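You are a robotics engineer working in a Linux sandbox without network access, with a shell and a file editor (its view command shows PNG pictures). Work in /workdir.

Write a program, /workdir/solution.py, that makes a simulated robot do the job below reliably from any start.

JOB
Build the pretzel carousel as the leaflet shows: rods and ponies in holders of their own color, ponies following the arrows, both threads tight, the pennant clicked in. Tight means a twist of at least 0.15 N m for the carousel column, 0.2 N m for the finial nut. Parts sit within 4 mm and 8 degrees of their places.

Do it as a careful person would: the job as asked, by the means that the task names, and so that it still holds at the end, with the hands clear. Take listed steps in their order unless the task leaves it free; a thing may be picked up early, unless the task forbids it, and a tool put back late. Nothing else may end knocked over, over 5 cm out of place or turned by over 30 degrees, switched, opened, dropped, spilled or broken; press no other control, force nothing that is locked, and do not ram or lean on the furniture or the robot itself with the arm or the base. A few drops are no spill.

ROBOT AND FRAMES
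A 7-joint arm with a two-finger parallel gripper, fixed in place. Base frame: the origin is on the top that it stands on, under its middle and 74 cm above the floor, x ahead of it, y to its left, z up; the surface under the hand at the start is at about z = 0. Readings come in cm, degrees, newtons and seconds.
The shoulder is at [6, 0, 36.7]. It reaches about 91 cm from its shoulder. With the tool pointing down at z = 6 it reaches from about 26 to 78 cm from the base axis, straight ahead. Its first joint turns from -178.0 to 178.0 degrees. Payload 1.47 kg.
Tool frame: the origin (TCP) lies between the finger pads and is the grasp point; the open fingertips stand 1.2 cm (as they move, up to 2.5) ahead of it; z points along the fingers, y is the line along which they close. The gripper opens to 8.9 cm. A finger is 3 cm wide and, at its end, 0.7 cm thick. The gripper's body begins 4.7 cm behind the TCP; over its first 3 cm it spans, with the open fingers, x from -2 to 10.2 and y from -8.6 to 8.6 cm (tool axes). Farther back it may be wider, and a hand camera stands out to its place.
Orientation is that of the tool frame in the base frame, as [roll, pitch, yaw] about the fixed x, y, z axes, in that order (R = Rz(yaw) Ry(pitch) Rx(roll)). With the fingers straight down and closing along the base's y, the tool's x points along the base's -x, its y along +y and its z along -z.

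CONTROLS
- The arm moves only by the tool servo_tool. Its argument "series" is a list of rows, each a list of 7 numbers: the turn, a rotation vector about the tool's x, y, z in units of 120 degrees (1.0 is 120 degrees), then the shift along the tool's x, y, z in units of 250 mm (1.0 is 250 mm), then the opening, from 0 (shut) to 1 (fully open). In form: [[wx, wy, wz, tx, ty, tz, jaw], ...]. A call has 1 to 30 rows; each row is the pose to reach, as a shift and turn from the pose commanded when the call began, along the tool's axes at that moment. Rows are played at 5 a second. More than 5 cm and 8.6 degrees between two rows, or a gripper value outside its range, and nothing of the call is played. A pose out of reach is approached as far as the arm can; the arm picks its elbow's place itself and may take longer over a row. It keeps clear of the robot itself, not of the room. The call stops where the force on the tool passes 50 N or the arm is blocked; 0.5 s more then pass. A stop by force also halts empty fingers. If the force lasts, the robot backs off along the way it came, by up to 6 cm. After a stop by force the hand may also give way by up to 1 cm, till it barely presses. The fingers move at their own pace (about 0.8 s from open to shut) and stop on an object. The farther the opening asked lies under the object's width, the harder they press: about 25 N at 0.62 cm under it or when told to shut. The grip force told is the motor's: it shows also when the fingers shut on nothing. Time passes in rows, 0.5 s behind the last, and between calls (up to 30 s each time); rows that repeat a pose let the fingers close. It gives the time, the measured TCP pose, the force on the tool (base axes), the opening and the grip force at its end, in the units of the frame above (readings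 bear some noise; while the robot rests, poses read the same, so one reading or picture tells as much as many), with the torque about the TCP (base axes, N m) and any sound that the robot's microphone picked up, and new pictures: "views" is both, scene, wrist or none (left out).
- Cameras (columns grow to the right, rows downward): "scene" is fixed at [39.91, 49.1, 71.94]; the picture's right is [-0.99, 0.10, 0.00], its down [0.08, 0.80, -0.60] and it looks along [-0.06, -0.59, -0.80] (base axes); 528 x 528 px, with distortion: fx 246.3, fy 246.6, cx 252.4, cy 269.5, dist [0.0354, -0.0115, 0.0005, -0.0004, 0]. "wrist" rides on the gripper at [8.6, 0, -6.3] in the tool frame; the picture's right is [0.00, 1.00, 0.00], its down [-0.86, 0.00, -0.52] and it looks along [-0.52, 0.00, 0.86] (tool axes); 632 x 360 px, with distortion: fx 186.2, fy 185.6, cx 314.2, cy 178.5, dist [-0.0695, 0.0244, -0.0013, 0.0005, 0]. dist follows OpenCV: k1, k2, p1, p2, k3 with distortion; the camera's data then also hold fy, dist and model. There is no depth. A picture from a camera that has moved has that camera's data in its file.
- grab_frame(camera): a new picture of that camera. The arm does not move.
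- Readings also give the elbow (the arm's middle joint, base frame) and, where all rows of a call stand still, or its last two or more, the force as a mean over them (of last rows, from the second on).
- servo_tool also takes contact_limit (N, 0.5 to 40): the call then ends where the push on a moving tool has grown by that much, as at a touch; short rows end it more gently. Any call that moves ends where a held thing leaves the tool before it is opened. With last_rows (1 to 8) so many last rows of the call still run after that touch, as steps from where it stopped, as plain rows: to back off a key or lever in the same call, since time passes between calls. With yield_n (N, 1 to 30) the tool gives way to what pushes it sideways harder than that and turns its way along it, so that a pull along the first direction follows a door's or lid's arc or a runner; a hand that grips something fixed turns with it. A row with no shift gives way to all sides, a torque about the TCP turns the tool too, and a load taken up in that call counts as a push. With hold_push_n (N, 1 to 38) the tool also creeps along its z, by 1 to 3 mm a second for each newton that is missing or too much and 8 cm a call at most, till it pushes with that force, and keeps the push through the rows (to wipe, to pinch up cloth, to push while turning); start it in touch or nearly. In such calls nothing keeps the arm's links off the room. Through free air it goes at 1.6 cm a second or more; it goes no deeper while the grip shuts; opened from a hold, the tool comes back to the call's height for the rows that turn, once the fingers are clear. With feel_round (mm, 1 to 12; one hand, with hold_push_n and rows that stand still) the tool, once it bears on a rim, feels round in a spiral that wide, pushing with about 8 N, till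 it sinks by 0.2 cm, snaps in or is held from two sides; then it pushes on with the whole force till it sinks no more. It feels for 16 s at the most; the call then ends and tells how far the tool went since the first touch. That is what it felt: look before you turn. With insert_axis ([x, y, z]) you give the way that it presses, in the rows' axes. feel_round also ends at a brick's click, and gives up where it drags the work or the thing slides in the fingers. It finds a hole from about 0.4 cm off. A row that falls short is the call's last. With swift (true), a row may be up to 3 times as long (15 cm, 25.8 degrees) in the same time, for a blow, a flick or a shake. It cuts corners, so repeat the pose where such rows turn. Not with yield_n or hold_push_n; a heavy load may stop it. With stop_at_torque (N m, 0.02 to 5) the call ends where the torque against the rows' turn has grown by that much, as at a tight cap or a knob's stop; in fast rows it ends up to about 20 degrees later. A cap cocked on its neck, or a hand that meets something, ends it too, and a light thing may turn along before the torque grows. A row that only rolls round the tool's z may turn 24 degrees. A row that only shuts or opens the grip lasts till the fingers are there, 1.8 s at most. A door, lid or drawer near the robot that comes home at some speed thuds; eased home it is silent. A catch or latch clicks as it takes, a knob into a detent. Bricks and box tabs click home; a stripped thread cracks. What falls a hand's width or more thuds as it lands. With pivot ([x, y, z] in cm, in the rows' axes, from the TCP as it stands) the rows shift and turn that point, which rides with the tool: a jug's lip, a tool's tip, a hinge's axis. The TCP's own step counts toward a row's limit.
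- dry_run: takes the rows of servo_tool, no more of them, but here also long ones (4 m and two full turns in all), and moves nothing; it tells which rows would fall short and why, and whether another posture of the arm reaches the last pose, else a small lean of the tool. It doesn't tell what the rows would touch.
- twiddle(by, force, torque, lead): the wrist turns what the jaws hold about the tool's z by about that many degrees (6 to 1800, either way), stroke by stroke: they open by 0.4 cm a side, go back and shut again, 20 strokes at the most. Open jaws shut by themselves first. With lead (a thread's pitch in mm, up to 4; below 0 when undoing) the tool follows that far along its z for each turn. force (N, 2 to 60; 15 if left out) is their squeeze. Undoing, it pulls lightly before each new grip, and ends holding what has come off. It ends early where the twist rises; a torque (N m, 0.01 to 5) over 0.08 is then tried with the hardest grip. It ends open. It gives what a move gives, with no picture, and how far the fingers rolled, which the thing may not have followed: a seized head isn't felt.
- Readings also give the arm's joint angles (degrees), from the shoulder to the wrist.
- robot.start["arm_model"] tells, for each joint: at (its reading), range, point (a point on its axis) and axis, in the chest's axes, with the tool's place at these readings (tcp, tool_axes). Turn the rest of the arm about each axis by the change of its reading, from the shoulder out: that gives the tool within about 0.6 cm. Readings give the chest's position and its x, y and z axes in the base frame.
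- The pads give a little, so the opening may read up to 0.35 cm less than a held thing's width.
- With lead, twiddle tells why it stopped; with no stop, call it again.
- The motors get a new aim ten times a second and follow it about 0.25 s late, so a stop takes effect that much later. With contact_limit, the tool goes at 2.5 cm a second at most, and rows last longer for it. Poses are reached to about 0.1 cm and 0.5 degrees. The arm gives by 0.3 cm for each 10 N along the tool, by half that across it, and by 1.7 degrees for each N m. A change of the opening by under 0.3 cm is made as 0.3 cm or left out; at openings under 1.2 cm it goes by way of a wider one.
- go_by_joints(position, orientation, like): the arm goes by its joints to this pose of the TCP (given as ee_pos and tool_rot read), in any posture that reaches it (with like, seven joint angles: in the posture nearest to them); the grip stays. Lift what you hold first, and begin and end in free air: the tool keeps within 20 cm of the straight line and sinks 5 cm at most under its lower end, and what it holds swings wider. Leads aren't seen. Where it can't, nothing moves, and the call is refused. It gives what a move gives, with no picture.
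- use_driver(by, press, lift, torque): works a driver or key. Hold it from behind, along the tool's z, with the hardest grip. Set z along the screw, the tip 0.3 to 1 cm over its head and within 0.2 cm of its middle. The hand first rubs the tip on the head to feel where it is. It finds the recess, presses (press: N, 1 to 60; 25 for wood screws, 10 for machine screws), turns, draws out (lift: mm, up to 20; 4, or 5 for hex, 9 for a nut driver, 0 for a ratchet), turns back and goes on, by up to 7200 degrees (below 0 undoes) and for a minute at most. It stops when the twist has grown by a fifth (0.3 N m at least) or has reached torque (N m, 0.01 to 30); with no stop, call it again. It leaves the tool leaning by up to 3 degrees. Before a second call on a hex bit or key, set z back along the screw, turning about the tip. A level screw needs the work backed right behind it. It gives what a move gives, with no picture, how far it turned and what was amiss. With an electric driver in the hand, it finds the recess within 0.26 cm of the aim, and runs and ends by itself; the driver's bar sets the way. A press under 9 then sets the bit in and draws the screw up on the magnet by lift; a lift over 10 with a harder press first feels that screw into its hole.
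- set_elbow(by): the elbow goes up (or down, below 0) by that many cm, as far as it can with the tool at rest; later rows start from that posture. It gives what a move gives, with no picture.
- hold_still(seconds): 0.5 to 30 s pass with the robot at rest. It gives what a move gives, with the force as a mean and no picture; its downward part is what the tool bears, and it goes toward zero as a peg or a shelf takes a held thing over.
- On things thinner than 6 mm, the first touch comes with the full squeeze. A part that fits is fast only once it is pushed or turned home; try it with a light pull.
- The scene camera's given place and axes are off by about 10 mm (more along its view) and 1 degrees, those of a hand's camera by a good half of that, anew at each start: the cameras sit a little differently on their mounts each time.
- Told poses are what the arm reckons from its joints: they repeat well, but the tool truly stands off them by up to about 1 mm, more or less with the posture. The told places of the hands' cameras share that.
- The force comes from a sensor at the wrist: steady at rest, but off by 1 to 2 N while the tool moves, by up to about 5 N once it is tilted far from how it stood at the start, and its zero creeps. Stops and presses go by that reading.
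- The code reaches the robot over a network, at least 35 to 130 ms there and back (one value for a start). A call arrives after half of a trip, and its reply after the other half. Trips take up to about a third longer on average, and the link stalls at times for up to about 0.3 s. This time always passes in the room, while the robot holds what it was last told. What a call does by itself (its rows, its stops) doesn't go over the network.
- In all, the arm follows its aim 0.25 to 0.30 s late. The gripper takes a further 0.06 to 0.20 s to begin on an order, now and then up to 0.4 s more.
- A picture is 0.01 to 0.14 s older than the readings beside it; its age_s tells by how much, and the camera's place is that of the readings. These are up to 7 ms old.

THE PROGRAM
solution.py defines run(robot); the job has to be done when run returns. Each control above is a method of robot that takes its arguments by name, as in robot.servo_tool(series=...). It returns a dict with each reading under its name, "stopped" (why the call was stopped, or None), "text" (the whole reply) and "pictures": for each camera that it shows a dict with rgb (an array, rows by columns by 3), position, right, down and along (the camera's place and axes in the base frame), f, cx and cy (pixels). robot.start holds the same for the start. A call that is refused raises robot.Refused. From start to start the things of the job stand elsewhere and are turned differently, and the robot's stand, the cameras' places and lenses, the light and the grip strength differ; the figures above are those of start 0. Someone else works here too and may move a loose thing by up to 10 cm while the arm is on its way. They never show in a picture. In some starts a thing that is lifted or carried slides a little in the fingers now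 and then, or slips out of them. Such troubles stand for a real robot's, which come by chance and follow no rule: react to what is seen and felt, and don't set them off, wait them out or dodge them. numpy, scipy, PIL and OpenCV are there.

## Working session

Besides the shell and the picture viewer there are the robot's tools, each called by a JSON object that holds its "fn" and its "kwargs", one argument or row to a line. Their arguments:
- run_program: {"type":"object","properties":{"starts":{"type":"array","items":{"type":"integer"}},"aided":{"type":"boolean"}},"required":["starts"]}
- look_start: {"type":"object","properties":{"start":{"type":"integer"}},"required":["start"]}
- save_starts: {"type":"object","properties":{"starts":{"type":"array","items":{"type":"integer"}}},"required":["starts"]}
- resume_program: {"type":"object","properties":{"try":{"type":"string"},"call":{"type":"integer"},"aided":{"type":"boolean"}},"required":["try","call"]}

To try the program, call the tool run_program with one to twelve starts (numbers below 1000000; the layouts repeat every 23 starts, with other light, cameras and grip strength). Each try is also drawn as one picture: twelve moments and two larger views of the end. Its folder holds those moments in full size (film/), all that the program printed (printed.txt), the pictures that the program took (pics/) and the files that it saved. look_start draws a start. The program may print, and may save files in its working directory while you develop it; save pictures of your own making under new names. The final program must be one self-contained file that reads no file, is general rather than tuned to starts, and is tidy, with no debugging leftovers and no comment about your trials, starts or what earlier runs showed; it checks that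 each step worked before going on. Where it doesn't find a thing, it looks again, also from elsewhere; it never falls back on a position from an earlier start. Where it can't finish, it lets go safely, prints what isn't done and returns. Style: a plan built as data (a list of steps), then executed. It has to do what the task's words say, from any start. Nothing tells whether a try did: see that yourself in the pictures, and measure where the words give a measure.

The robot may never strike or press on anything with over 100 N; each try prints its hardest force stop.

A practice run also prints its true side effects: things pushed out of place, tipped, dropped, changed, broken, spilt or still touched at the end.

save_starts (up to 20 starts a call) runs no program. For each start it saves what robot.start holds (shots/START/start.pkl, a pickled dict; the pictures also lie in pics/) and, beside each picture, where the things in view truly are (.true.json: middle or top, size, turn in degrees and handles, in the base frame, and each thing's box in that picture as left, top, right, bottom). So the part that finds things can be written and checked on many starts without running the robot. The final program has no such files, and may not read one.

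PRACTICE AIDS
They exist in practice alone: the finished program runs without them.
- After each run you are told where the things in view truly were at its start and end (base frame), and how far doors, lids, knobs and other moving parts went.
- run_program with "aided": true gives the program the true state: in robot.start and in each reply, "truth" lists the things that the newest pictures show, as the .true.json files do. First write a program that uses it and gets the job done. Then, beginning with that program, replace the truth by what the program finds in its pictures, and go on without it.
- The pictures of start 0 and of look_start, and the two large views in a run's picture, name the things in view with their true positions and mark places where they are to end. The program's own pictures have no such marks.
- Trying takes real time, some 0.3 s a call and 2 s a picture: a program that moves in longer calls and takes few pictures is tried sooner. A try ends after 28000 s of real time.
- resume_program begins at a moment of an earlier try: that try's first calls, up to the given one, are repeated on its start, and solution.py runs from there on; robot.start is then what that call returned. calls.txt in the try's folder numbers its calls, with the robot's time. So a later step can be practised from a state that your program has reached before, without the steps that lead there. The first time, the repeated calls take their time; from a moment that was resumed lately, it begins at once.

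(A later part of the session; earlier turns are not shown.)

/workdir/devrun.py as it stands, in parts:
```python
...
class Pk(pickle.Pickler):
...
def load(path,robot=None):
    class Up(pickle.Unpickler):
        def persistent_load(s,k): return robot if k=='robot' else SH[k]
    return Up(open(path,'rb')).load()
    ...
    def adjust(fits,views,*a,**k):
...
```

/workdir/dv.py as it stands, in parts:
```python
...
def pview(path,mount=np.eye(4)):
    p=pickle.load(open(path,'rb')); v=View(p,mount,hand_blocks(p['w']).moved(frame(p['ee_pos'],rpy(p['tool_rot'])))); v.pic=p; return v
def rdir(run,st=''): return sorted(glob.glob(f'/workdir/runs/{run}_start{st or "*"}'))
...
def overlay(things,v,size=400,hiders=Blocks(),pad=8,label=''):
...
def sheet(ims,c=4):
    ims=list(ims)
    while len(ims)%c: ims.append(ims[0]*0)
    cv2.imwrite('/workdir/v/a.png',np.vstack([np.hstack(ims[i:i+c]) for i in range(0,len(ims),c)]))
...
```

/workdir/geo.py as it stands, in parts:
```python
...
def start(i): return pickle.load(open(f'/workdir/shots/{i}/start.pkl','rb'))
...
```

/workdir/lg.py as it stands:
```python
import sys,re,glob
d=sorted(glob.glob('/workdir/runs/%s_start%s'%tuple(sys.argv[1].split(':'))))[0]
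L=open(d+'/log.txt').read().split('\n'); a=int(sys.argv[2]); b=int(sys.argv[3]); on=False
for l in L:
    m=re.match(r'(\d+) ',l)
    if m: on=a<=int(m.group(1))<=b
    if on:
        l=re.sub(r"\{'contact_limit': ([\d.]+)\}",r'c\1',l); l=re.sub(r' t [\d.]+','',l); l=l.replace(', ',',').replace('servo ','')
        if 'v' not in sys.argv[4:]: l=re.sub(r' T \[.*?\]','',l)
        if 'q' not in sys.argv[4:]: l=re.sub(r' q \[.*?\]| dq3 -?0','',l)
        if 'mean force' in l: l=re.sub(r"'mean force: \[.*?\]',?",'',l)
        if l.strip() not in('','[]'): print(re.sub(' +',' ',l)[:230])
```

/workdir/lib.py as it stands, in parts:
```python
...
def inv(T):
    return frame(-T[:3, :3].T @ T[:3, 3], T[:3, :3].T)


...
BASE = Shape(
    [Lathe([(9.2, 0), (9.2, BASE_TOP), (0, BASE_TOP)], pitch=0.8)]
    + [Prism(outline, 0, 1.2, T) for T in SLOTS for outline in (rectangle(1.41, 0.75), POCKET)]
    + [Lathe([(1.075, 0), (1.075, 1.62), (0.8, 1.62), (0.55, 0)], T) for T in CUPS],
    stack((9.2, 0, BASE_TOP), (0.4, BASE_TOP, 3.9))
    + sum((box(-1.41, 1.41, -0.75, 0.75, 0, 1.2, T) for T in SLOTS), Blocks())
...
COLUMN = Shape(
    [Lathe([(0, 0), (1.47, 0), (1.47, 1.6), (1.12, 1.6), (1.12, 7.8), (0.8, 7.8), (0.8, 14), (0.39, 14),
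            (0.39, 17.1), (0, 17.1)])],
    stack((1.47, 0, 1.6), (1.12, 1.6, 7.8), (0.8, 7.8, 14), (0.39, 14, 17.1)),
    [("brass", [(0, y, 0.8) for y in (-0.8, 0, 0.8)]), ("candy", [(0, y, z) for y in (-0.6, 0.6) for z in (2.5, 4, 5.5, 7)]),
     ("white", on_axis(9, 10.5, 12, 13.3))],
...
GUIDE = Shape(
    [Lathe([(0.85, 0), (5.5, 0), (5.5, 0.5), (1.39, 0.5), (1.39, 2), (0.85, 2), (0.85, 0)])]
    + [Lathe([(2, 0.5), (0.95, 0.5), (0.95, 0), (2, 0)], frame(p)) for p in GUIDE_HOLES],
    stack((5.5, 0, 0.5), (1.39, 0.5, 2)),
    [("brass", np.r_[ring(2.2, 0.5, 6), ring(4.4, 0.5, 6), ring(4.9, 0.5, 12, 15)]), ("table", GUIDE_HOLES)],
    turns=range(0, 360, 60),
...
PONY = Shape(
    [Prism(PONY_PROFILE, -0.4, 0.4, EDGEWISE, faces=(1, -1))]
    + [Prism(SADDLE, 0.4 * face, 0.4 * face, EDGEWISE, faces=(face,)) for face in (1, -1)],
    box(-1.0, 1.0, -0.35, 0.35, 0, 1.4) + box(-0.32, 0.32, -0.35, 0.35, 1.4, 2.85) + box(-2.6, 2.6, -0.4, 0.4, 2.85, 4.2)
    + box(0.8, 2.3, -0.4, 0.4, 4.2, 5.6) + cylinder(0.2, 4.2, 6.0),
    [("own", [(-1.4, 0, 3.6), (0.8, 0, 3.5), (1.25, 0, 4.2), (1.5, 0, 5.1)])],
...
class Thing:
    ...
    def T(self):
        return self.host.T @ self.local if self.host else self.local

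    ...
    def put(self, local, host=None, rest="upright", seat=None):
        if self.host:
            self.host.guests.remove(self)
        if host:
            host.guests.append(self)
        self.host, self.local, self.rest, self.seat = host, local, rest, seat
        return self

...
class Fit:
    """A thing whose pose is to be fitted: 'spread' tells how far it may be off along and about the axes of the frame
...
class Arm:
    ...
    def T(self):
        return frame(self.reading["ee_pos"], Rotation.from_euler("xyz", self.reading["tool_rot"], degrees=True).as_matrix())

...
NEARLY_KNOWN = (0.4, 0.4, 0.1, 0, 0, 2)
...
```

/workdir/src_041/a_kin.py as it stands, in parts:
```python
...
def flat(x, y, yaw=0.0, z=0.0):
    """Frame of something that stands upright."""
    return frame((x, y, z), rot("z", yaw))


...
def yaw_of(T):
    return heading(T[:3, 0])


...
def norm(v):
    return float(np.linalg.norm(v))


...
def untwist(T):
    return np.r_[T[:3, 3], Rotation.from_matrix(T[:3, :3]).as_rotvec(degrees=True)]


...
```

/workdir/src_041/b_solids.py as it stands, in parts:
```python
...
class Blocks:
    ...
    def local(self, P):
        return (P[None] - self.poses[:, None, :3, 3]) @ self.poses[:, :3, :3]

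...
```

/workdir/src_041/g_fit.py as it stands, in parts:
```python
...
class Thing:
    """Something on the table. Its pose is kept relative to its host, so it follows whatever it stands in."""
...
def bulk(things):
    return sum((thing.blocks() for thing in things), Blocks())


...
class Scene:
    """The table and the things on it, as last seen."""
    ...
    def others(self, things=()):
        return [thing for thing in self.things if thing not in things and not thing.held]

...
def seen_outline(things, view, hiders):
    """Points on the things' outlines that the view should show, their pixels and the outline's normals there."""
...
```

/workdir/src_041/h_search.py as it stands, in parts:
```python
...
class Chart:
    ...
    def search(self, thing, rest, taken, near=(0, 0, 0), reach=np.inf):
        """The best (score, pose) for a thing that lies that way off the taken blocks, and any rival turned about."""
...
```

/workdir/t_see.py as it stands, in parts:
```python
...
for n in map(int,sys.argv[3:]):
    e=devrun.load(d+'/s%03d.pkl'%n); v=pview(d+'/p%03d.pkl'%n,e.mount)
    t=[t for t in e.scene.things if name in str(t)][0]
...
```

View /workdir/v/a.png

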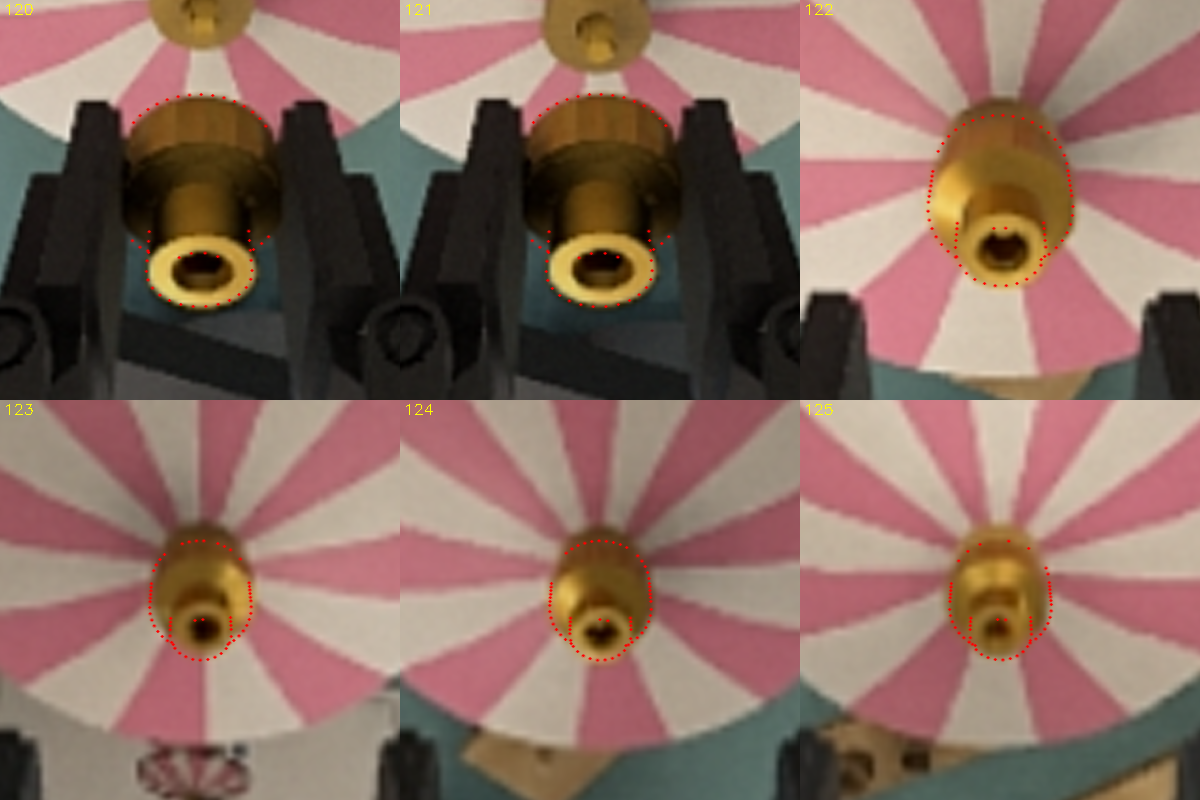

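```bash
cd /workdir; for s in 235 237 241 231 233 232; do echo == $s; grep -B3 "is not where" runs/041_start$s/log.txt | grep -v "^--\|go_by\|servo" | cut -c1-150 | head -12; done; python3 - <<'E'
import re,glob
for d in sorted(glob.glob('/workdir/runs/04[1]_*'))+sorted(glob.glob('/workdir/runs/033_*')):
    L=[l for l in open(d+'/log.txt') if re.match(r'\d+ (servo|twidd)',l)]; out=[];z0=None
    for a,b in zip(L,L[1:]):
        z=lambda l:float(re.search(r' t [\d.]+ \[.*?, .*?, (.*?)\]',l)[1])
        if 'twidd' in b and 'twidd' not in a: z0=z(a)
        if 'twidd' in a and 'twidd' not in b: out.append(round(z0-z(a),2))
    print(d[-12:],out,end='; ')
E
```

```text
== 235
   fit purple pony HELD n67 m0.31 [-0.06  0.06 -0.26] [3.3 6.3 0. ] | err [-0.27  0.24] z0 14.2/12.8 tilt 3 dyaw -0.7
   fit purple pony HELD n65 m0.17 [-0.03  0.04  0.02] [-1.6  0.4 -0. ] | err [-0.19  0.21] z0 14.7/12.8 tilt 3 dyaw -0.6
   fit base  n298 m0.37 [0.07 0.28 0.04] [ 0.  0. -3.] | err [0.08 0.03] z0 0.0/0.0 tilt 0 dyaw -2.5
## seat the purple pony: the base is not where it was [516s]
   fit purple pony HELD n66 m0.20 [-0.05  0.03 -0.11] [-0.7  1.6  0. ] | err [-0.16 -0.  ] z0 7.3/5.8 tilt 1 dyaw -0.1
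   fit purple pony HELD n58 m0.16 [-0.01  0.02  0.07] [ 1.1  0.1 -0. ] | err [-0.17 -0.02] z0 7.6/5.8 tilt 1 dyaw -0.1
   fit base  n203 m0.23 [ 0.07 -0.05 -0.05] [-0.   0.  -0.2] | err [-0.14  0.42] z0 -0.1/0.0 tilt 0 dyaw -0.3
## seat the purple pony: the base is not where it was [549s]
   fit purple pony HELD n77 m0.22 [-0.14  0.03  0.04] [ 1.4  0.3 -0. ] | err [-0.2   0.18] z0 5.2/3.5 tilt 1 dyaw 1.4
   fit purple pony HELD n78 m0.17 [-0.05 -0.07  0.12] [-0.6 -2.5  0. ] | err [-0.08  0.12] z0 5.2/3.5 tilt 1 dyaw 1.0
   fit base  n93 m0.42 [-0.05 -0.05 -0.06] [ 0.  -0.   0.3] | err [0.04 0.48] z0 -0.1/0.0 tilt 0 dyaw 0.6
## seat the purple pony: the base is not where it was [743s]
== 237
105 pic p029
   fit rod guide HELD n117 m0.97 [-0.   0.   0.2] [ 0.  0. -0.] | err [ 0.08 -0.  ] z0 16.7/16.6 tilt 0 dyaw 0.4
   fit base  n26 m0.27 [-0.14  0.15  0.  ] [-0. -0.  0.] | err [-0.33  0.28] z0 0.0/0.0 tilt 0 dyaw -0.4
## seat the rod guide: the base is not where it was [274s]
   fit rod guide HELD n122 m0.07 [ 0.    0.   -0.02] [ 0. -0.  0.] | err [ 0.09 -0.01] z0 15.3/16.3 tilt 1 dyaw -0.1
   fit rod guide HELD n117 m0.68 [-0.    0.   -0.35] [0. 0. 0.] | err [ 0.09 -0.01] z0 16.5/16.3 tilt 1 dyaw -0.1
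   fit base  n23 m0.04 [-0.02 -0.02 -0.  ] [ 0. -0. -0.] | err [-0.22 -0.01] z0 -0.0/0.0 tilt 0 dyaw -0.4
## seat the rod guide: the base is not where it was [308s]
   fit rod guide HELD n117 m0.71 [0.   0.   1.07] [-0. -0.  0.] | err [0.09 0.01] z0 16.7/16.6 tilt 0 dyaw 0.8
   fit rod guide HELD n117 m0.81 [ 0.    0.   -0.39] [ 0. -0. -0.] | err [0.09 0.01] z0 16.7/16.6 tilt 0 dyaw 0.8
   fit base  n26 m0.23 [-0.23  0.06  0.  ] [-0. -0.  0.] | err [-0.43  0.03] z0 0.0/0.0 tilt 0 dyaw -0.4
## seat the rod guide: the base is not where it was [374s]
== 241
   fit blue pony HELD n39 m0.18 [-0.01  0.06  0.01] [ 0.2 -2.7 -0. ] | err [-0.28 -0.02] z0 17.4/15.7 tilt 0 dyaw 0.2
   fit blue pony HELD n41 m0.20 [ 0.   -0.   -0.12] [-2.   1.2  0. ] | err [-0.24 -0.01] z0 17.2/15.7 tilt 0 dyaw -0.1
   fit pony tray  n232 m0.38 [ 0.17  0.24 -0.03] [-0.   0.  -0.3] 
## seat the blue pony: the pony tray is not where it was [832s]
483 pic p124
   fit canopy  n137 m0.08 [-0.06 -0.45  0.01] [ 0. -0. -0.] | err [ 3.23 -5.49] z0 0.0/0.0 tilt 0
## seat the canopy: the canopy is not where it was [952s]
== 231
    ['heard: thud', 'stopped: the held thing left the tool']
## seat the blue pony: the arm was stopped on its way: the held thing left the tool; the commanded pose is now the measured one [768s]
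## seat the blue pony: the blue pony is not where it was [769s]
525 pic p126
   fit finial nut  n71 m0.00 [0. 0. 0.] [0. 0. 0.] 
## screw on the finial nut: the finial nut is not where it was [911s]
== 233
    ['stopped in row 10: the held thing left the tool']
## seat the rod guide: the rod guide is not where it was [272s]
516 pic p127
   fit canopy  n136 m0.06 [ 0.05 -0.24  0.02] [ 0. -0.  0.] | err [6.9  1.15] z0 0.0/0.0 tilt 0
## seat the canopy: the canopy is not where it was [941s]
== 232
33 pic p014
   fit base  n294 m0.11 [-0.06  0.13  0.1 ] [-0.   0.  -1.4] | err [ 2.85 -0.47] z0 0.1/0.0 tilt 0 dyaw -2.5
## make room round the base: the base is not where it was [182s]
    ['stopped in row 4: the held thing left the tool']
## seat the purple pony: the purple pony is not where it was [865s]
041_start230 [0.52, 0.72]; 041_start231 [0.56, 0.89]; 041_start232 [0.44, 0.8]; 041_start233 [0.57, 0.84]; 041_start234 [0.8, 0.86]; 041_start235 [0.68, 0.9]; 041_start236 [0.29, 0.21]; 041_start237 [0.48, 0.79]; 041_start238 [0.53, 0.84]; 041_start239 [0.76, 0.74]; 041_start240 [0.78, 0.69]; 041_start241 [0.4, 0.82]; s/033_start1 [0.49]; /033_start16 [0.67]; /033_start19 [0.37, 0.91, 0.0]; s/033_start2 [0.56, 0.46]; /033_start22 [0.8]; s/033_start3 [0.46, 0.92]; s/033_start4 [0.49, 0.81, -0.04]; s/033_start5 [0.61]; 
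```

```bash
cd /workdir; cat > t_miss.py <<'E'
# t_miss.py run:start... : the pictures at which a holder was declared missing
import sys,re; sys.path.insert(0,'/workdir')
import devrun
from dv import *
ims=[]
for a in sys.argv[1:]:
    r,st,*most=a.split(':'); d=rdir(r,st)[0]; L=open(d+'/log.txt').read().split('\n'); k=0
    for i,l in enumerate(L):
        if ' pic p' in l: n=int(l[-3:])
        m=re.search(r': the (base|pony tray|rod rack) is not where',l)
        if m and k<int((most or [9])[0]):
            k+=1; e=devrun.load(d+'/s%03d.pkl'%n); v=pview(d+'/p%03d.pkl'%n,e.mount); im=v.rgb.astype(np.uint8)[:,:,::-1].copy()
            v.hand=v.hand+bulk(e.arm.guests)
            for t in [t for t in e.scene.things if m[1] in str(t)][:1]+e.arm.guests:
                f=Fit(t,e.scene,NEARLY_KNOWN); P,uv,_=seen_outline(f.members,v,f.hiders)
                for q in uv: cv2.circle(im,tuple(np.round(q*16).astype(int)),10,(0,0,255),-1,cv2.LINE_AA,4)
            cv2.putText(im,'%s %d'%(a,n),(3,14),0,.5,(0,255,255)); ims.append(im)
sheet(ims,2)
E
python3 t_miss.py 041:235:3 041:237:2 041:241:1
```

```text
(no output)
```

View /workdir/v/a.png

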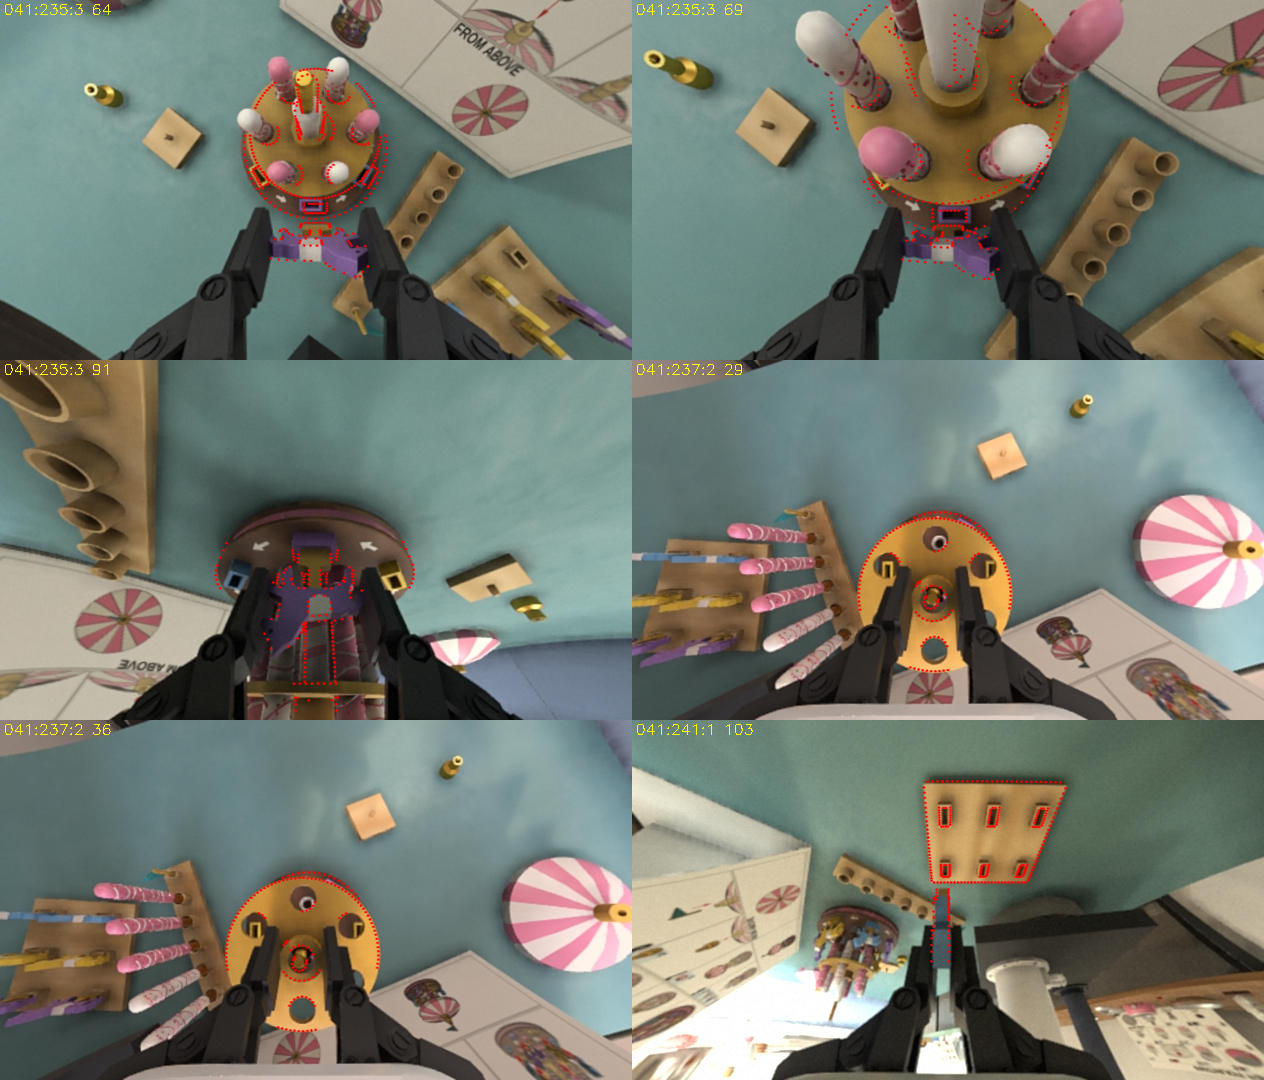

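```bash
cd /workdir; awk '/pic p06[1-3]/{on=1} on' runs/041_start235/log.txt | grep "pic p\|fit base\|locate\|^##\|fit pink rod\|fit rod guide" | cut -c1-140 | head -64
```

```text
241 pic p061
   fit pink rod  n39 m0.82 [-0.   -0.13  0.01] [-0.6 -0.  -0. ] | err [-0.13 -0.18] z0 2.6/2.6 tilt 0
## done: seat the pink rod [496s]
245 pic p062
247 pic p063
256 pic p064
   fit base  n298 m0.37 [0.07 0.28 0.04] [ 0.  0. -3.] | err [0.08 0.03] z0 0.0/0.0 tilt 0 dyaw -2.5
## seat the purple pony: the base is not where it was [516s]
264 pic p065
266 pic p066
268 pic p067
   locate base 3 conv 0.75 tilt 0 | at [31.0, 34.9, 2.1] err [ 0.   -0.11  0.01] tilt 0
## done: make room round the base [535s]
272 pic p068
   fit base  n316 m0.60 [-0.2   0.57 -0.09] [ 0.   0.  -0.2] | err [-0.2   0.46] z0 -0.1/0.0 tilt 0 dyaw -0.0
274 pic p069
   fit base  n203 m0.23 [ 0.07 -0.05 -0.05] [-0.   0.  -0.2] | err [-0.14  0.42] z0 -0.1/0.0 tilt 0 dyaw -0.3
## seat the purple pony: the base is not where it was [549s]
284 pic p070
286 pic p071
288 pic p072
   locate base 3 conv 0.68 tilt 0 | at [31.0, 34.9, 2.1] err [ 0.   -0.09  0.01] tilt 0
291 pic p073
294 pic p074
297 pic p075
   locate base 6 conv 0.50 tilt 0 | at [31.0, 34.9, 2.1] err [-0.01 -0.09  0.01] tilt 0
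## done: make room round the base [588s]
304 pic p076
306 pic p077
308 pic p078
   locate purple pony 3 conv 0.85 tilt 90 | at [7.1, 40.2, 0.4] err [-0.08 -0.02  0.  ] tilt 90
311 pic p079
313 pic p080
320 pic p081
322 pic p082
331 pic p083
333 pic p084
340 pic p085
342 pic p086
350 pic p087
352 pic p088
364 pic p089
   fit base  n267 m0.43 [-0.04  0.47 -0.05] [-0.   0.   0.3] | err [-0.03  0.39] z0 -0.1/0.0 tilt 0 dyaw 0.4
366 pic p090
   fit base  n152 m0.65 [ 0.12  0.15 -0.1 ] [ 0.   0.  -0.1] | err [0.09 0.53] z0 -0.1/0.0 tilt 0 dyaw 0.3
370 pic p091
   fit base  n93 m0.42 [-0.05 -0.05 -0.06] [ 0.  -0.   0.3] | err [0.04 0.48] z0 -0.1/0.0 tilt 0 dyaw 0.6
## seat the purple pony: the base is not where it was [743s]
378 pic p092
380 pic p093
382 pic p094
   locate base 3 conv 0.79 tilt 0 | at [31.0, 34.9, 2.1] err [ 0.   -0.09  0.01] tilt 0
## done: make room round the base [766s]
388 pic p095
   fit base  n298 m0.44 [ 0.08  0.34 -0.01] [-0.  -0.  -1.5] | err [0.08 0.25] z0 -0.0/0.0 tilt 0 dyaw -1.4
390 pic p096
   fit base  n157 m0.69 [-0.04  0.22 -0.04] [0.  0.  1.6] | err [0.04 0.48] z0 -0.0/0.0 tilt 0 dyaw 0.2
394 pic p097
   fit base  n97 m0.37 [ 0.05 -0.04  0.04] [ 0.   0.  -0.2] | err [0.08 0.44] z0 0.0/0.0 tilt 0 dyaw 0.0
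## seat the purple pony: the base is not where it was [790s]
402 pic p098
404 pic p099
406 pic p100
   locate base 3 conv 0.81 tilt 0 | at [31.0, 34.9, 2.1] err [-0.01 -0.09  0.01] tilt 0
```

```bash
cd /workdir; cat > t_x.py <<'E'
import sys; sys.path.insert(0,'/workdir')
import devrun
from dv import *
for d in rdir('041'):
    fs=sorted(glob.glob(d+'/s[0-9]*.pkl')); e=devrun.load(fs[-1]); print(d[-3:],untwist(e.mount),end=' | ')
    L=open(d+'/log.txt').read(); import re
    m=[float(x) for x in re.findall(r'fit base  n\d\d\d m([\d.]+)',L)]; print('base m %.2f'%np.median(m), end=' ')
    for nm in ('rod HELD','pony HELD','pony ','rod '):
        m=[float(x) for x in re.findall(r'fit \w+ %s n\d+ m([\d.]+)'%nm,L)]; print(nm,'%.2f'%np.median(m) if m else '',end=' ')
    print()
E
python3 t_x.py; grep "fit base" runs/041_start235/log.txt | cut -c1-130 | head -24; sed -n 1,105p src/c_view.py
```

```text
230 [ 0.77 -0.04  0.21 -0.25  0.44  1.08] | base m 0.82 rod HELD  pony HELD 0.29 pony  0.82 rod  0.79 
231 [ 0.03  0.22  0.05 -0.48 -0.05 -0.49] | base m 0.88 rod HELD  pony HELD 0.28 pony  0.79 rod  0.83 
232 [ 0.03 -0.33 -0.6  -0.1   0.48  0.34] | base m 0.77 rod HELD  pony HELD 0.28 pony  0.76 rod  0.81 
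233 [-0.48  0.26 -2.02 -0.05  0.22  0.29] | base m 0.88 rod HELD  pony HELD 0.31 pony  0.81 rod  0.86 
234 [ 0.24  0.5   0.44  0.31  0.09 -0.18] | base m 0.81 rod HELD  pony HELD 0.30 pony  0.77 rod  0.79 
235 [ 0.04  0.08  0.98 -0.33  0.06  0.14] | base m 0.77 rod HELD  pony HELD 0.25 pony  0.76 rod  0.79 
236 [ 0.47 -0.29  0.64  0.13 -0.26  0.11] | base m 0.81 rod HELD  pony HELD 0.26 pony  0.80 rod  0.76 
237 [ 0.84 -0.12 -0.04 -0.14  0.53 -0.03] | base m 0.83 rod HELD  pony HELD 0.27 pony  0.80 rod  0.77 
238 [ 0.22 -0.36 -0.23 -0.17  0.58 -0.1 ] | base m 0.83 rod HELD  pony HELD 0.32 pony  0.83 rod  0.84 
239 [ 0.17 -0.22 -0.   -0.21 -0.15  0.34] | base m 0.81 rod HELD  pony HELD 0.28 pony  0.78 rod  0.80 
240 [-0.    0.44 -0.5   0.13  0.25 -0.1 ] | base m 0.86 rod HELD  pony HELD 0.31 pony  0.80 rod  0.83 
241 [ 0.45 -0.16  0.32 -1.09 -0.4   0.22] | base m 0.80 rod HELD  pony HELD 0.29 pony  0.77 rod  0.84 
   fit base  n1537 m0.49 [ 0.14  0.59 -0.  ] [-0.  -0.  -2.2] | err [-0.36  0.69] z0 -0.0/0.0 tilt 0 dyaw -1.6
   fit base  n1672 m0.91 [ 0.45 -0.54  0.  ] [-0.  -0.   1.9] | err [0.09 0.15] z0 -0.0/0.0 tilt 0 dyaw 0.2
   fit base  n1672 m0.92 [0.08 0.05 0.  ] [-0.  -0.  -0.3] | err [0.08 0.15] z0 0.0/0.0 tilt 0 dyaw 0.2
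   fit base  n306 m0.98 [ 0.13 -0.05 -0.03] [ 0.  0. -0.] | err [ 0.15 -0.06] z0 -0.0/0.0 tilt 0 dyaw 0.3
   fit base  n319 m0.97 [-0.    0.08 -0.1 ] [0.  0.  0.1] | err [0.14 0.03] z0 -0.1/0.0 tilt 0 dyaw 0.4
   fit base  n419 m0.72 [ 0.13 -0.15 -0.29] [ 0.  -0.  -0.2] | err [ 0.19 -0.1 ] z0 -0.3/0.0 tilt 0 dyaw 0.1
   fit base  n0 m0.00 [0. 0. 0.] [0. 0. 0.] | err [ 0.19 -0.1 ] z0 -0.0/0.0 tilt 0 dyaw 0.1
   fit base  n0 m0.00 [0. 0. 0.] [0. 0. 0.] | err [ 0.19 -0.1 ] z0 -0.0/0.0 tilt 0 dyaw 0.1
   fit base  n21 m0.48 [0.03 0.   0.  ] [-0.  0. -0.] | err [ 0.22 -0.1 ] z0 0.0/0.0 tilt 0 dyaw 0.1
   fit base  n21 m0.48 [-0.    0.01  0.  ] [-0.  0. -0.] | err [ 0.21 -0.09] z0 0.0/0.0 tilt 0 dyaw 0.1
   fit base  n359 m0.85 [-0.09 -0.19 -0.03] [ 0. -0.  0.] | err [ 0.13 -0.27] z0 -0.0/0.0 tilt 0 dyaw 0.2
   fit base  n357 m0.85 [-0.02  0.03 -0.03] [ 0.  -0.   0.1] | err [ 0.11 -0.24] z0 -0.0/0.0 tilt 0 dyaw 0.2
   fit base  n355 m0.78 [-0.18  0.42 -0.11] [0. 0. 0.] | err [-0.07  0.19] z0 -0.1/0.0 tilt 0 dyaw 0.2
   fit base  n361 m0.81 [-0.02  0.07 -0.08] [-0.  0.  0.] | err [-0.09  0.25] z0 -0.1/0.0 tilt 0 dyaw 0.3
   fit base  n354 m0.91 [-0.04 -0.27 -0.06] [-0.  0.  0.] | err [-0.14 -0.02] z0 -0.1/0.0 tilt 0 dyaw 0.3
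   fit base  n302 m0.93 [-0.01 -0.02 -0.01] [-0.  -0.   0.2] | err [-0.15 -0.04] z0 -0.0/0.0 tilt 0 dyaw 0.5
   fit base  n310 m0.84 [ 0.45  0.05 -0.05] [ 0.  -0.  -0.3] | err [0.3  0.02] z0 -0.1/0.0 tilt 0 dyaw 0.2
   fit base  n326 m0.92 [ 0.   -0.02 -0.06] [-0.   0.   0.1] | err [0.3 0. ] z0 -0.1/0.0 tilt 0 dyaw 0.3
   fit base  n376 m0.77 [-0.27 -0.04 -0.11] [-0.   0.  -0.3] | err [ 0.03 -0.04] z0 -0.1/0.0 tilt 0 dyaw 0.1
   fit base  n372 m0.78 [-0.02  0.02 -0.1 ] [-0.   0.   0.2] | err [ 0.01 -0.02] z0 -0.1/0.0 tilt 0 dyaw 0.3
   fit base  n286 m0.94 [-0.04 -0.29 -0.07] [-0.  -0.   0.1] | err [-0.02 -0.31] z0 -0.1/0.0 tilt 0 dyaw 0.4
   fit base  n308 m0.90 [ 0.03  0.06 -0.05] [ 0.  -0.   0.1] | err [ 0.01 -0.25] z0 -0.1/0.0 tilt 0 dyaw 0.5
   fit base  n298 m0.37 [0.07 0.28 0.04] [ 0.  0. -3.] | err [0.08 0.03] z0 0.0/0.0 tilt 0 dyaw -2.5
   fit base  n316 m0.60 [-0.2   0.57 -0.09] [ 0.   0.  -0.2] | err [-0.2   0.46] z0 -0.1/0.0 tilt 0 dyaw -0.0
# ---------------------------------------------------------------- pictures

ROD_COLOURS = ("pink", "white")
PONY_COLOURS = ("blue", "yellow", "purple")

# Relative to the table top: the two ends of a stretch in (greenness, blueness), and bounds of lightness.
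COLOURS = {"table": ((0.0, 0.02), (-0.015, -0.05), -9, 9),
           "white": ((-0.11, -0.08), (-0.16, -0.21), -0.15, 9),
           "pink": ((-0.27, -0.2), (-0.48, -0.33), -0.5, 9),
           "brown": ((-0.15, -0.25), (-0.17, -0.47), -9, -0.25),
           "wood": ((-0.05, -0.3), (-0.05, -0.43), -0.7, 9),
           "brass": ((0.02, -0.43), (0.32, -0.85), -9, 9),
           "yellow": ((0.14, -0.56), (0.32, -0.85), -9, 9),
           "blue": ((-0.11, 0.04), (-0.07, 0.2), -9, 9),
           "purple": ((-0.3, -0.08), (-0.48, -0.04), -9, 9),
           "green": ((0.12, 0.03), (0.45, 0.35), -9, 9),
           "dark": ((-0.13, -0.1), (-0.15, -0.15), -9, -0.7)}
MIXED = {"candy": ROD_COLOURS, "paint": PONY_COLOURS + ("brass",), "baked": ("brown", "wood")}


def likenesses(tone):
    """From 0 to 1 for each named colour: how well tones, taken relative to the table's, agree with it."""
    apart = {}
    for colour, (a, b, darkest, lightest) in COLOURS.items():
        d, stretch = tone[..., :2] - np.float32(a), np.float32(b) - np.float32(a)
        d -= np.clip(d @ stretch / (stretch @ stretch), 0, 1)[..., None] * stretch
        beyond = np.maximum(0, np.maximum(darkest - tone[..., 2], tone[..., 2] - lightest))
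        apart[colour] = (d[..., 0] ** 2 + d[..., 1] ** 2) / 0.045 ** 2 + (beyond / 0.12) ** 2
    nearest = np.min(list(apart.values()), axis=0)
    likeness = {colour: np.exp(0.44 * nearest - 0.5 * d) for colour, d in apart.items()}
    return likeness | {name: np.max([likeness[c] for c in colours], axis=0) for name, colours in MIXED.items()}


def tones(rgb):
    """Greenness, blueness and lightness, as logarithms."""
    r, g, b = np.moveaxis(np.log(rgb + 4), -1, 0)
    return np.stack([g - (r + b) / 2, (b - r) / 2, (r + g + b) / 3], axis=-1)


def is_teal(tone):
    return (tone[..., 0] > 0.06) & (tone[..., 0] < 0.25) & (tone[..., 1] > 0) & (tone[..., 1] < 0.3)


class View:
    """One picture with its camera, and the blocks of the gripper and its load that stand in it."""

    def __init__(self, picture, mount=np.eye(4), gripper=Blocks(), load=Blocks(), teal_before=(0.13, 0.11, 4.85)):
        self.rgb = np.asarray(picture["rgb"])
        u, _, vt = np.linalg.svd(np.array([picture["right"], picture["down"], picture["along"]], float).T)
        self.told = frame(picture["position"], u @ vt)
        self.T = self.told @ mount
        self.focal = np.array([picture["f"], picture.get("fy", picture["f"])], float)
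        self.centre = np.array([picture["cx"], picture["cy"]], float)
        self.dist = np.array(picture.get("dist", np.zeros(5)), float)
        self.gripper, self.hand = gripper, gripper + load
        self.smooth = cv2.GaussianBlur(np.float32(self.rgb), (0, 0), 0.6)
        tone = tones(self.smooth)
        teal = is_teal(tone)
        self.teal = np.median(tone[teal], axis=0) if teal.mean() > 0.05 else teal_before
        self.tone = (tone - self.teal).astype(np.float32)

    @property
    def eye(self):
        return self.T[:3, 3]

    def colours(self):
        return {colour: np.uint8(255 * likeness) for colour, likeness in likenesses(self.tone).items()}

    def likeness(self, colour):
        return self.colours[colour] / np.float32(255)

    def project(self, P, T=None):
        """Pixels of the points; far outside the picture for what lies behind or beside the camera."""
        q = apply(inv(self.T if T is None else T), P)
        depth = np.maximum(q[..., 2], 1e-3)
        x, y = np.clip(q[..., 0] / depth, -2.4, 2.4), np.clip(q[..., 1] / depth, -1.6, 1.6)
        k1, k2, p1, p2, k3 = self.dist[:5]
        r2 = x * x + y * y
        gain = 1 + r2 * (k1 + r2 * (k2 + r2 * k3))
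        uv = np.stack([x * gain + 2 * p1 * x * y + p2 * (r2 + 2 * x * x),
                       y * gain + p1 * (r2 + 2 * y * y) + 2 * p2 * x * y], axis=-1) * self.focal + self.centre
        return np.where(((q[..., 2] > 1e-3) & (np.abs(x) < 2.4) & (np.abs(y) < 1.6))[..., None], uv, -1e3)

    def inside(self, uv, border=3):
        rows, columns = self.rgb.shape[:2]
        return ((uv >= border) & (uv < np.array([columns, rows]) - 1 - border)).all(axis=-1)

    def rays(self, uv):
        camera = np.array([[self.focal[0], 0, self.centre[0]], [0, self.focal[1], self.centre[1]], [0, 0, 1]])
        n = cv2.undistortPointsIter(np.asarray(uv, float).reshape(-1, 1, 2), camera, self.dist, None, None,
                                    (cv2.TERM_CRITERIA_COUNT, 20, 0)).reshape(-1, 2)
        return np.c_[n, np.ones(len(n))] @ self.T[:3, :3].T


def sample(image, uv):
    """Values of an image at the pixels uv (any shape), interpolated."""
    flat_uv = uv.reshape(-1, 2).astype(np.float32)
    n = len(flat_uv)
    padded = np.zeros((n // 1000 + 1, 1000, 2), np.float32)
    padded.reshape(-1, 2)[:n] = flat_uv
    out = cv2.remap(image, padded, None, cv2.INTER_LINEAR, borderMode=cv2.BORDER_REPLICATE)
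    return out.reshape((-1,) + image.shape[2:])[:n].reshape(uv.shape[:-1] + image.shape[2:])
```

```bash
cd /workdir; cat > t_x.py <<'E'
import sys; sys.path.insert(0,'/workdir')
import devrun
from dv import *
for d in rdir('041'):
    fs=sorted(glob.glob(d+'/s[0-9]*.pkl')); E=[devrun.load(f) for f in fs]
    k=[i for i,e in enumerate(E) if any(t.shape is PONY and t.held for t in e.scene.things)][0]; e=E[k]
    g={t.shape:t for t in e.scene.things}
    print(d[-3:],k,'guide',g[GUIDE].local[:3,3],'column',untwist(g[COLUMN].local)[:5],end=' ')
    # refit mount with the bare base (true place) in all pictures up to k
    V=[];base=None
    for i in range(k+8):
        b=[t for t in E[i].scene.things if t.shape is BASE]
        if not b or b[0].held or norm((b[0].T-g[BASE].T)[:3,3])>1 : continue
        v=pview(d+'/p%03d.pkl'%i,e.mount); v.hand=v.hand+bulk(E[i].arm.guests)+bulk(t for t in E[i].scene.others() if t.shape is not BASE); V.append(v)
    b=Thing('base',BASE).put(g[BASE].T); sc=Scene(e.scene.table); f=Fit(b,sc,(1,1,0.001,0,0,5))
    m=adjust([f],V,(4,2.5,1.5,1.5),e.mount); print(len(V),'%.2f'%f.match,'dmount',untwist(inv(e.mount)@m))
E
python3 t_x.py
```

```text
230 67 guide [-0.09 -0.08 10.4 ] column [0.02 0.25 2.6  0.2  0.07] 58 0.88 dmount [-0.05  0.08 -0.07  0.2   0.03 -0.25]
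231 62 guide [-0.01 -0.04 10.4 ] column [-0.13 -0.02  2.6  -0.   -0.06] 64 0.86 dmount [-0.02 -0.08  0.06 -0.18  0.06  0.04]
232 74 guide [ 0.04 -0.1  10.4 ] column [-0.02  0.21  2.6   0.   -0.05] 60 0.90 dmount [ 0.01  0.1  -0.1   0.23 -0.06  0.12]
233 69 guide [ 0.03 -0.01 10.4 ] column [-0.   -0.09  2.6  -0.01  0.11] 71 0.87 dmount [-0.02  0.04 -0.02  0.1   0.01  0.02]
234 64 guide [-0.01 -0.01 10.4 ] column [-0.03  0.12  2.6  -0.03 -0.03] 66 0.85 dmount [-0.03  0.01 -0.02  0.05  0.04 -0.03]
235 64 guide [ 0.02  0.01 10.4 ] column [ 0.17  0.31  2.6  -0.03  0.11] 66 0.82 dmount [ 0.03  0.11 -0.2   0.32 -0.16  0.01]
236 69 guide [-0.01 -0.02 10.4 ] column [-0.14 -0.17  2.6   0.   -0.  ] 60 0.86 dmount [-0.02  0.11 -0.02  0.07  0.12 -0.04]
237 137 guide [ 0.01 -0.03 10.4 ] column [-0.09 -0.06  2.6   0.01  0.02] 139 0.84 dmount [-0.03  0.01  0.05  0.2   0.07  0.07]
238 62 guide [ 0.02 -0.08 10.4 ] column [-0.16  0.06  2.6   0.04 -0.06] 64 0.89 dmount [-0.01  0.07 -0.03  0.2   0.    0.07]
239 64 guide [-0.06 -0.03 10.4 ] column [ 0.04 -0.13  2.6   0.01 -0.01] 66 0.87 dmount [-0.08  0.01 -0.04  0.04  0.15 -0.02]
240 62 guide [ 0.03 -0.09 10.4 ] column [-0.07  0.03  2.6  -0.05  0.07] 64 0.91 dmount [-0.02  0.08 -0.    0.16  0.    0.04]
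241 74 guide [ 0.08  0.01 10.4 ] column [0.08 0.04 2.6  0.   0.05] 76 0.86 dmount [-0.02 -0.02 -0.07 -0.01 -0.01 -0.05]
```

```bash
cd /workdir; cat > t_x.py <<'E'
import sys; sys.path.insert(0,'/workdir')
import devrun
from dv import *
d=rdir('041','235')[0]; ims=[]
for n in (64,68,69,89,90,91):
    e=devrun.load(d+'/s%03d.pkl'%n); v=pview(d+'/p%03d.pkl'%n,e.mount); v.hand=v.hand+bulk(e.arm.guests)
    g={t.shape:t for t in e.scene.things}; b=g[BASE]; b.local=flat(31.0,34.9,yaw_of(b.T)); g[COLUMN].local=flat(0,0,0,2.6)
    print(n,yaw_of(b.T),v.eye,v.T[:3,2],v.pic['age_s'] if 'age_s' in v.pic else '',v.pic['q'])
    f=Fit(b,e.scene,NEARLY_KNOWN); ims.append(overlay(f.members,v,420,f.hiders,pad=10,label=str(n)))
sheet(ims,3)
E
python3 t_x.py
```

```text
64 98.4947286778666 [28.22 32.54 26.51] [-0.02 -0.01 -1.  ] 0.039 [79.0, -1.0, 5.0, 163.5, 77.7, -21.5, -35.5]
68 98.15810932969795 [23.31 27.59 29.39] [-0.03  0.03 -1.  ] 0.024 [95.0, -16.2, 2.5, 169.7, 105.4, -25.8, -51.2]
69 97.98386496501148 [27.63 32.34 19.42] [-0.03  0.03 -1.  ] 0.04 [116.3, 26.4, -47.7, 170.7, -3.3, -36.2, 42.2]
89 98.10340801336778 [15.6  22.68 22.8 ] [ 0.57  0.45 -0.69] 0.035 [44.3, 2.1, 24.7, 138.0, 161.6, -28.1, 46.2]
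90 98.36346904599829 [17.45 24.56 13.85] [ 0.57  0.45 -0.69] 0.03 [60.3, 18.1, 13.8, 139.5, 128.6, -16.7, 83.4]
91 98.30329796246586 [17.91 24.93 11.31] [ 0.57  0.45 -0.69] 0.039 [72.7, 22.1, 1.3, 139.7, 122.9, -10.8, 91.1]
```

View /workdir/v/a.png

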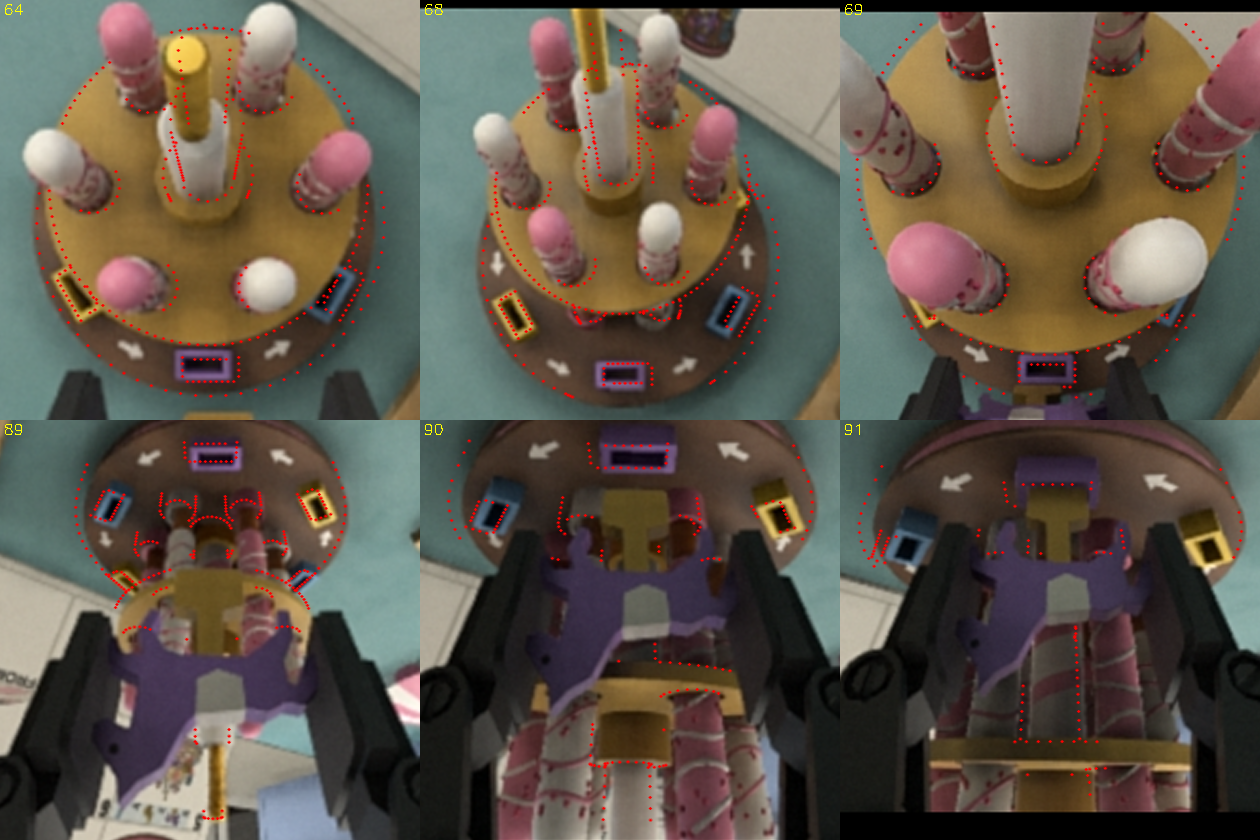

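```bash
cd /workdir; python3 lg.py 041:235 363 395 | grep -v "HELD" | cut -c1-170; python3 lg.py 041:235 366 370 | grep  "HELD" | sort -t m -k2 | awk '{print $5,$6,$7,$8,$9,$10,$11,$12,$13,$14,$15,$16,$17,$18,$19,$20,$21,$22}' | sort -k2 | tail -4
```

```text
363 go_by dq 5 [22.86,28.46,19.41] [180.0,15.2,-141.9] F [0.0,-0.4,-0.6] w 5.33
364 pic p089
 fit base n267 m0.43 [-0.04 0.47 -0.05] [-0. 0. 0.3] | err [-0.03 0.39] z0 -0.1/0.0 tilt 0 dyaw 0.4
365 c7.0 n5 d9.39 dq3 -11 [24.7,30.35,10.46] [-179.6,14.9,-141.5] F [0.4,-0.2,-0.4] w 5.33
366 pic p090
 fit base n152 m0.65 [ 0.12 0.15 -0.1 ] [ 0. 0. -0.1] | err [0.09 0.53] z0 -0.1/0.0 tilt 0 dyaw 0.3
367 c7.0 n2 d1.56 dq3 -6 [25.17,30.83,9.03] [-179.6,14.9,-141.5] F [0.1,0.2,0.0] w 5.33
368 c3.0 n30 d2.90 dq3 -7 [25.14,30.76,7.94] [179.9,14.9,-141.6] F [0.0,0.2,-0.2] w 5.33
 ['stopped in row 13: TOUCH']
369 c4.0 n21 d1.92 [25.15,30.75,7.94] [179.9,14.9,-141.6] F [0.1,-0.2,-0.1] w 5.33
 ['stopped in row 3: TOUCH']
370 pic p091
 fit base n93 m0.42 [-0.05 -0.05 -0.06] [ 0. -0. 0.3] | err [0.04 0.48] z0 -0.1/0.0 tilt 0 dyaw 0.6
## seat the purple pony: the base is not where it was [743s]
371 n2 d1.08 dq3 7 [25.1,30.91,9.03] [179.9,15.0,-141.6] F [0.7,-0.2,-0.4] w 5.33
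372 n11 d10.94 dq3 26 [22.87,28.47,19.53] [-180.0,14.9,-141.6] F [0.5,0.2,-0.5] w 5.33
372 go_by_joints REFUSED it found no way there; nothing moved {'position': [34.0,36.6,35.2],'like': [35.0,-23.0,17.6,149.1,62.3,20.3,95.1],'orientation': [-166.1,41.7,-89
372 go_by_joints REFUSED it found no way there; nothing moved {'position': [36.4,34.8,29.6],'like': [34.5,-10.3,26.3,143.4,111.8,-4.2,70.5],'orientation': [-172.0,44.5,-1
373 go_by dq 3 [32.15,31.44,24.0] [-176.5,33.2,-132.7] F [1.6,0.0,-0.4] w 5.33
374 go_by dq 1 [36.41,34.76,29.52] [-172.0,44.4,-118.4] F [0.8,-0.1,-0.7] w 5.33
374 go_by_joints REFUSED it found no way there; nothing moved {'position': [34.0,36.6,35.2],'like': [35.0,-23.0,17.6,149.1,62.3,20.3,95.1],'orientation': [-166.1,41.7,-89
375 go_by dq 1 [36.42,36.97,33.77] [-167.2,47.3,-102.0] F [1.2,-0.4,-0.5] w 5.33
376 go_by dq 0 [33.94,36.63,35.17] [-166.1,41.8,-89.5] F [1.3,0.0,0.4] w 5.29
377 go_by dq 2 [35.58,27.73,25.16] [-179.8,0.1,-60.0] F [-0.1,0.3,-0.4] w 5.29
378 pic p092
379 go_by dq 4 [35.56,43.23,25.15] [-180.0,0.0,59.8] F [-0.1,0.2,-0.4] w 5.29
380 pic p093
381 go_by dq 2 [22.16,35.43,25.19] [180.0,0.0,179.8] F [0.0,0.4,-0.6] w 5.29
382 pic p094
 locate base 3 conv 0.79 tilt 0 | at [31.0,34.9,2.1] err [ 0. -0.09 0.01] tilt 0
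## done: make room round the base [766s]
383 go_by dq 8 [33.3,49.49,33.57] [-140.4,-30.5,13.6] F [1.2,0.0,0.0] w 5.29
383 go_by_joints REFUSED it found no way there; nothing moved {'position': [27.1,33.4,25.8],'like': [8.9,11.1,60.0,120.7,156.1,-42.5,45.5],'orientation': [178.9,14.8,-142
383 go_by_joints REFUSED it found no way there; nothing moved {'position': [37.1,41.4,29.7],'like': [26.6,6.0,41.4,125.5,117.7,-19.5,5.0],'orientation': [-139.9,13.6,-59.
384 go_by dq 9 [36.63,46.14,32.21] [-132.5,-8.5,-23.9] F [1.2,-0.2,-0.7] w 5.29
385 go_by dq 1 [37.07,41.34,29.64] [-139.9,13.7,-59.2] F [1.4,-0.5,-1.2] w 5.29
386 go_by dq 1 [27.03,33.44,25.84] [179.0,14.9,-142.0] F [0.0,0.1,-0.3] w 5.29
387 go_by dq 3 [25.06,30.2,19.8] [179.0,14.8,-142.0] F [0.7,0.3,-0.4] w 5.29
388 pic p095
 fit base n298 m0.44 [ 0.08 0.34 -0.01] [-0. -0. -1.5] | err [0.08 0.25] z0 -0.0/0.0 tilt 0 dyaw -1.4
389 c7.0 n5 d9.31 dq3 -27 [25.0,30.68,10.52] [178.4,14.8,-143.5] F [0.0,0.3,-0.3] w 5.29
390 pic p096
 fit base n157 m0.69 [-0.04 0.22 -0.04] [0. 0. 1.6] | err [0.04 0.48] z0 -0.0/0.0 tilt 0 dyaw 0.2
391 c7.0 n2 d1.51 dq3 -5 [25.08,30.78,9.04] [179.7,14.4,-141.9] F [0.1,0.6,-0.8] w 5.29
392 c3.0 n30 d2.90 dq3 -6 [25.06,30.79,7.91] [179.7,14.3,-141.9] F [0.2,0.0,0.0] w 5.29
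 ['stopped in row 13: TOUCH']
393 c4.0 n20 d1.89 [25.05,30.79,7.91] [179.7,14.4,-141.9] F [0.4,-0.4,-0.2] w 5.29
 ['stopped in row 3: TOUCH']
394 pic p097
 fit base n97 m0.37 [ 0.05 -0.04 0.04] [ 0. 0. -0.2] | err [0.08 0.44] z0 0.0/0.0 tilt 0 dyaw 0.0
## seat the purple pony: the base is not where it was [790s]
395 n2 d1.11 dq3 7 [25.03,30.79,9.01] [179.7,14.4,-141.9] F [0.2,-0.3,-0.9] w 5.29
n69 m0.62 [ 0.05 0.02 -0.07] [-1. -1. -0.] | err [0.1 0.41] z0 3.4/3.5 tilt 1 dyaw
n77 m0.65 [ 0. -0.01 -0. ] [ 5.6 -0.2 -0. ] | err [0.02 0.36] z0 6.0/6.0
n77 m0.68 [ 0. -0.01 -0.01] [-0.2 -0.2 -0. ] | err [0.02 0.36] z0 6.0/6.0 tilt 1
n77 m0.69 [ 0.02 -0.01 -0.02] [-0.1 -1.1 -0. ] | err [0.04 0.37] z0 6.0/6.0 tilt 1
```

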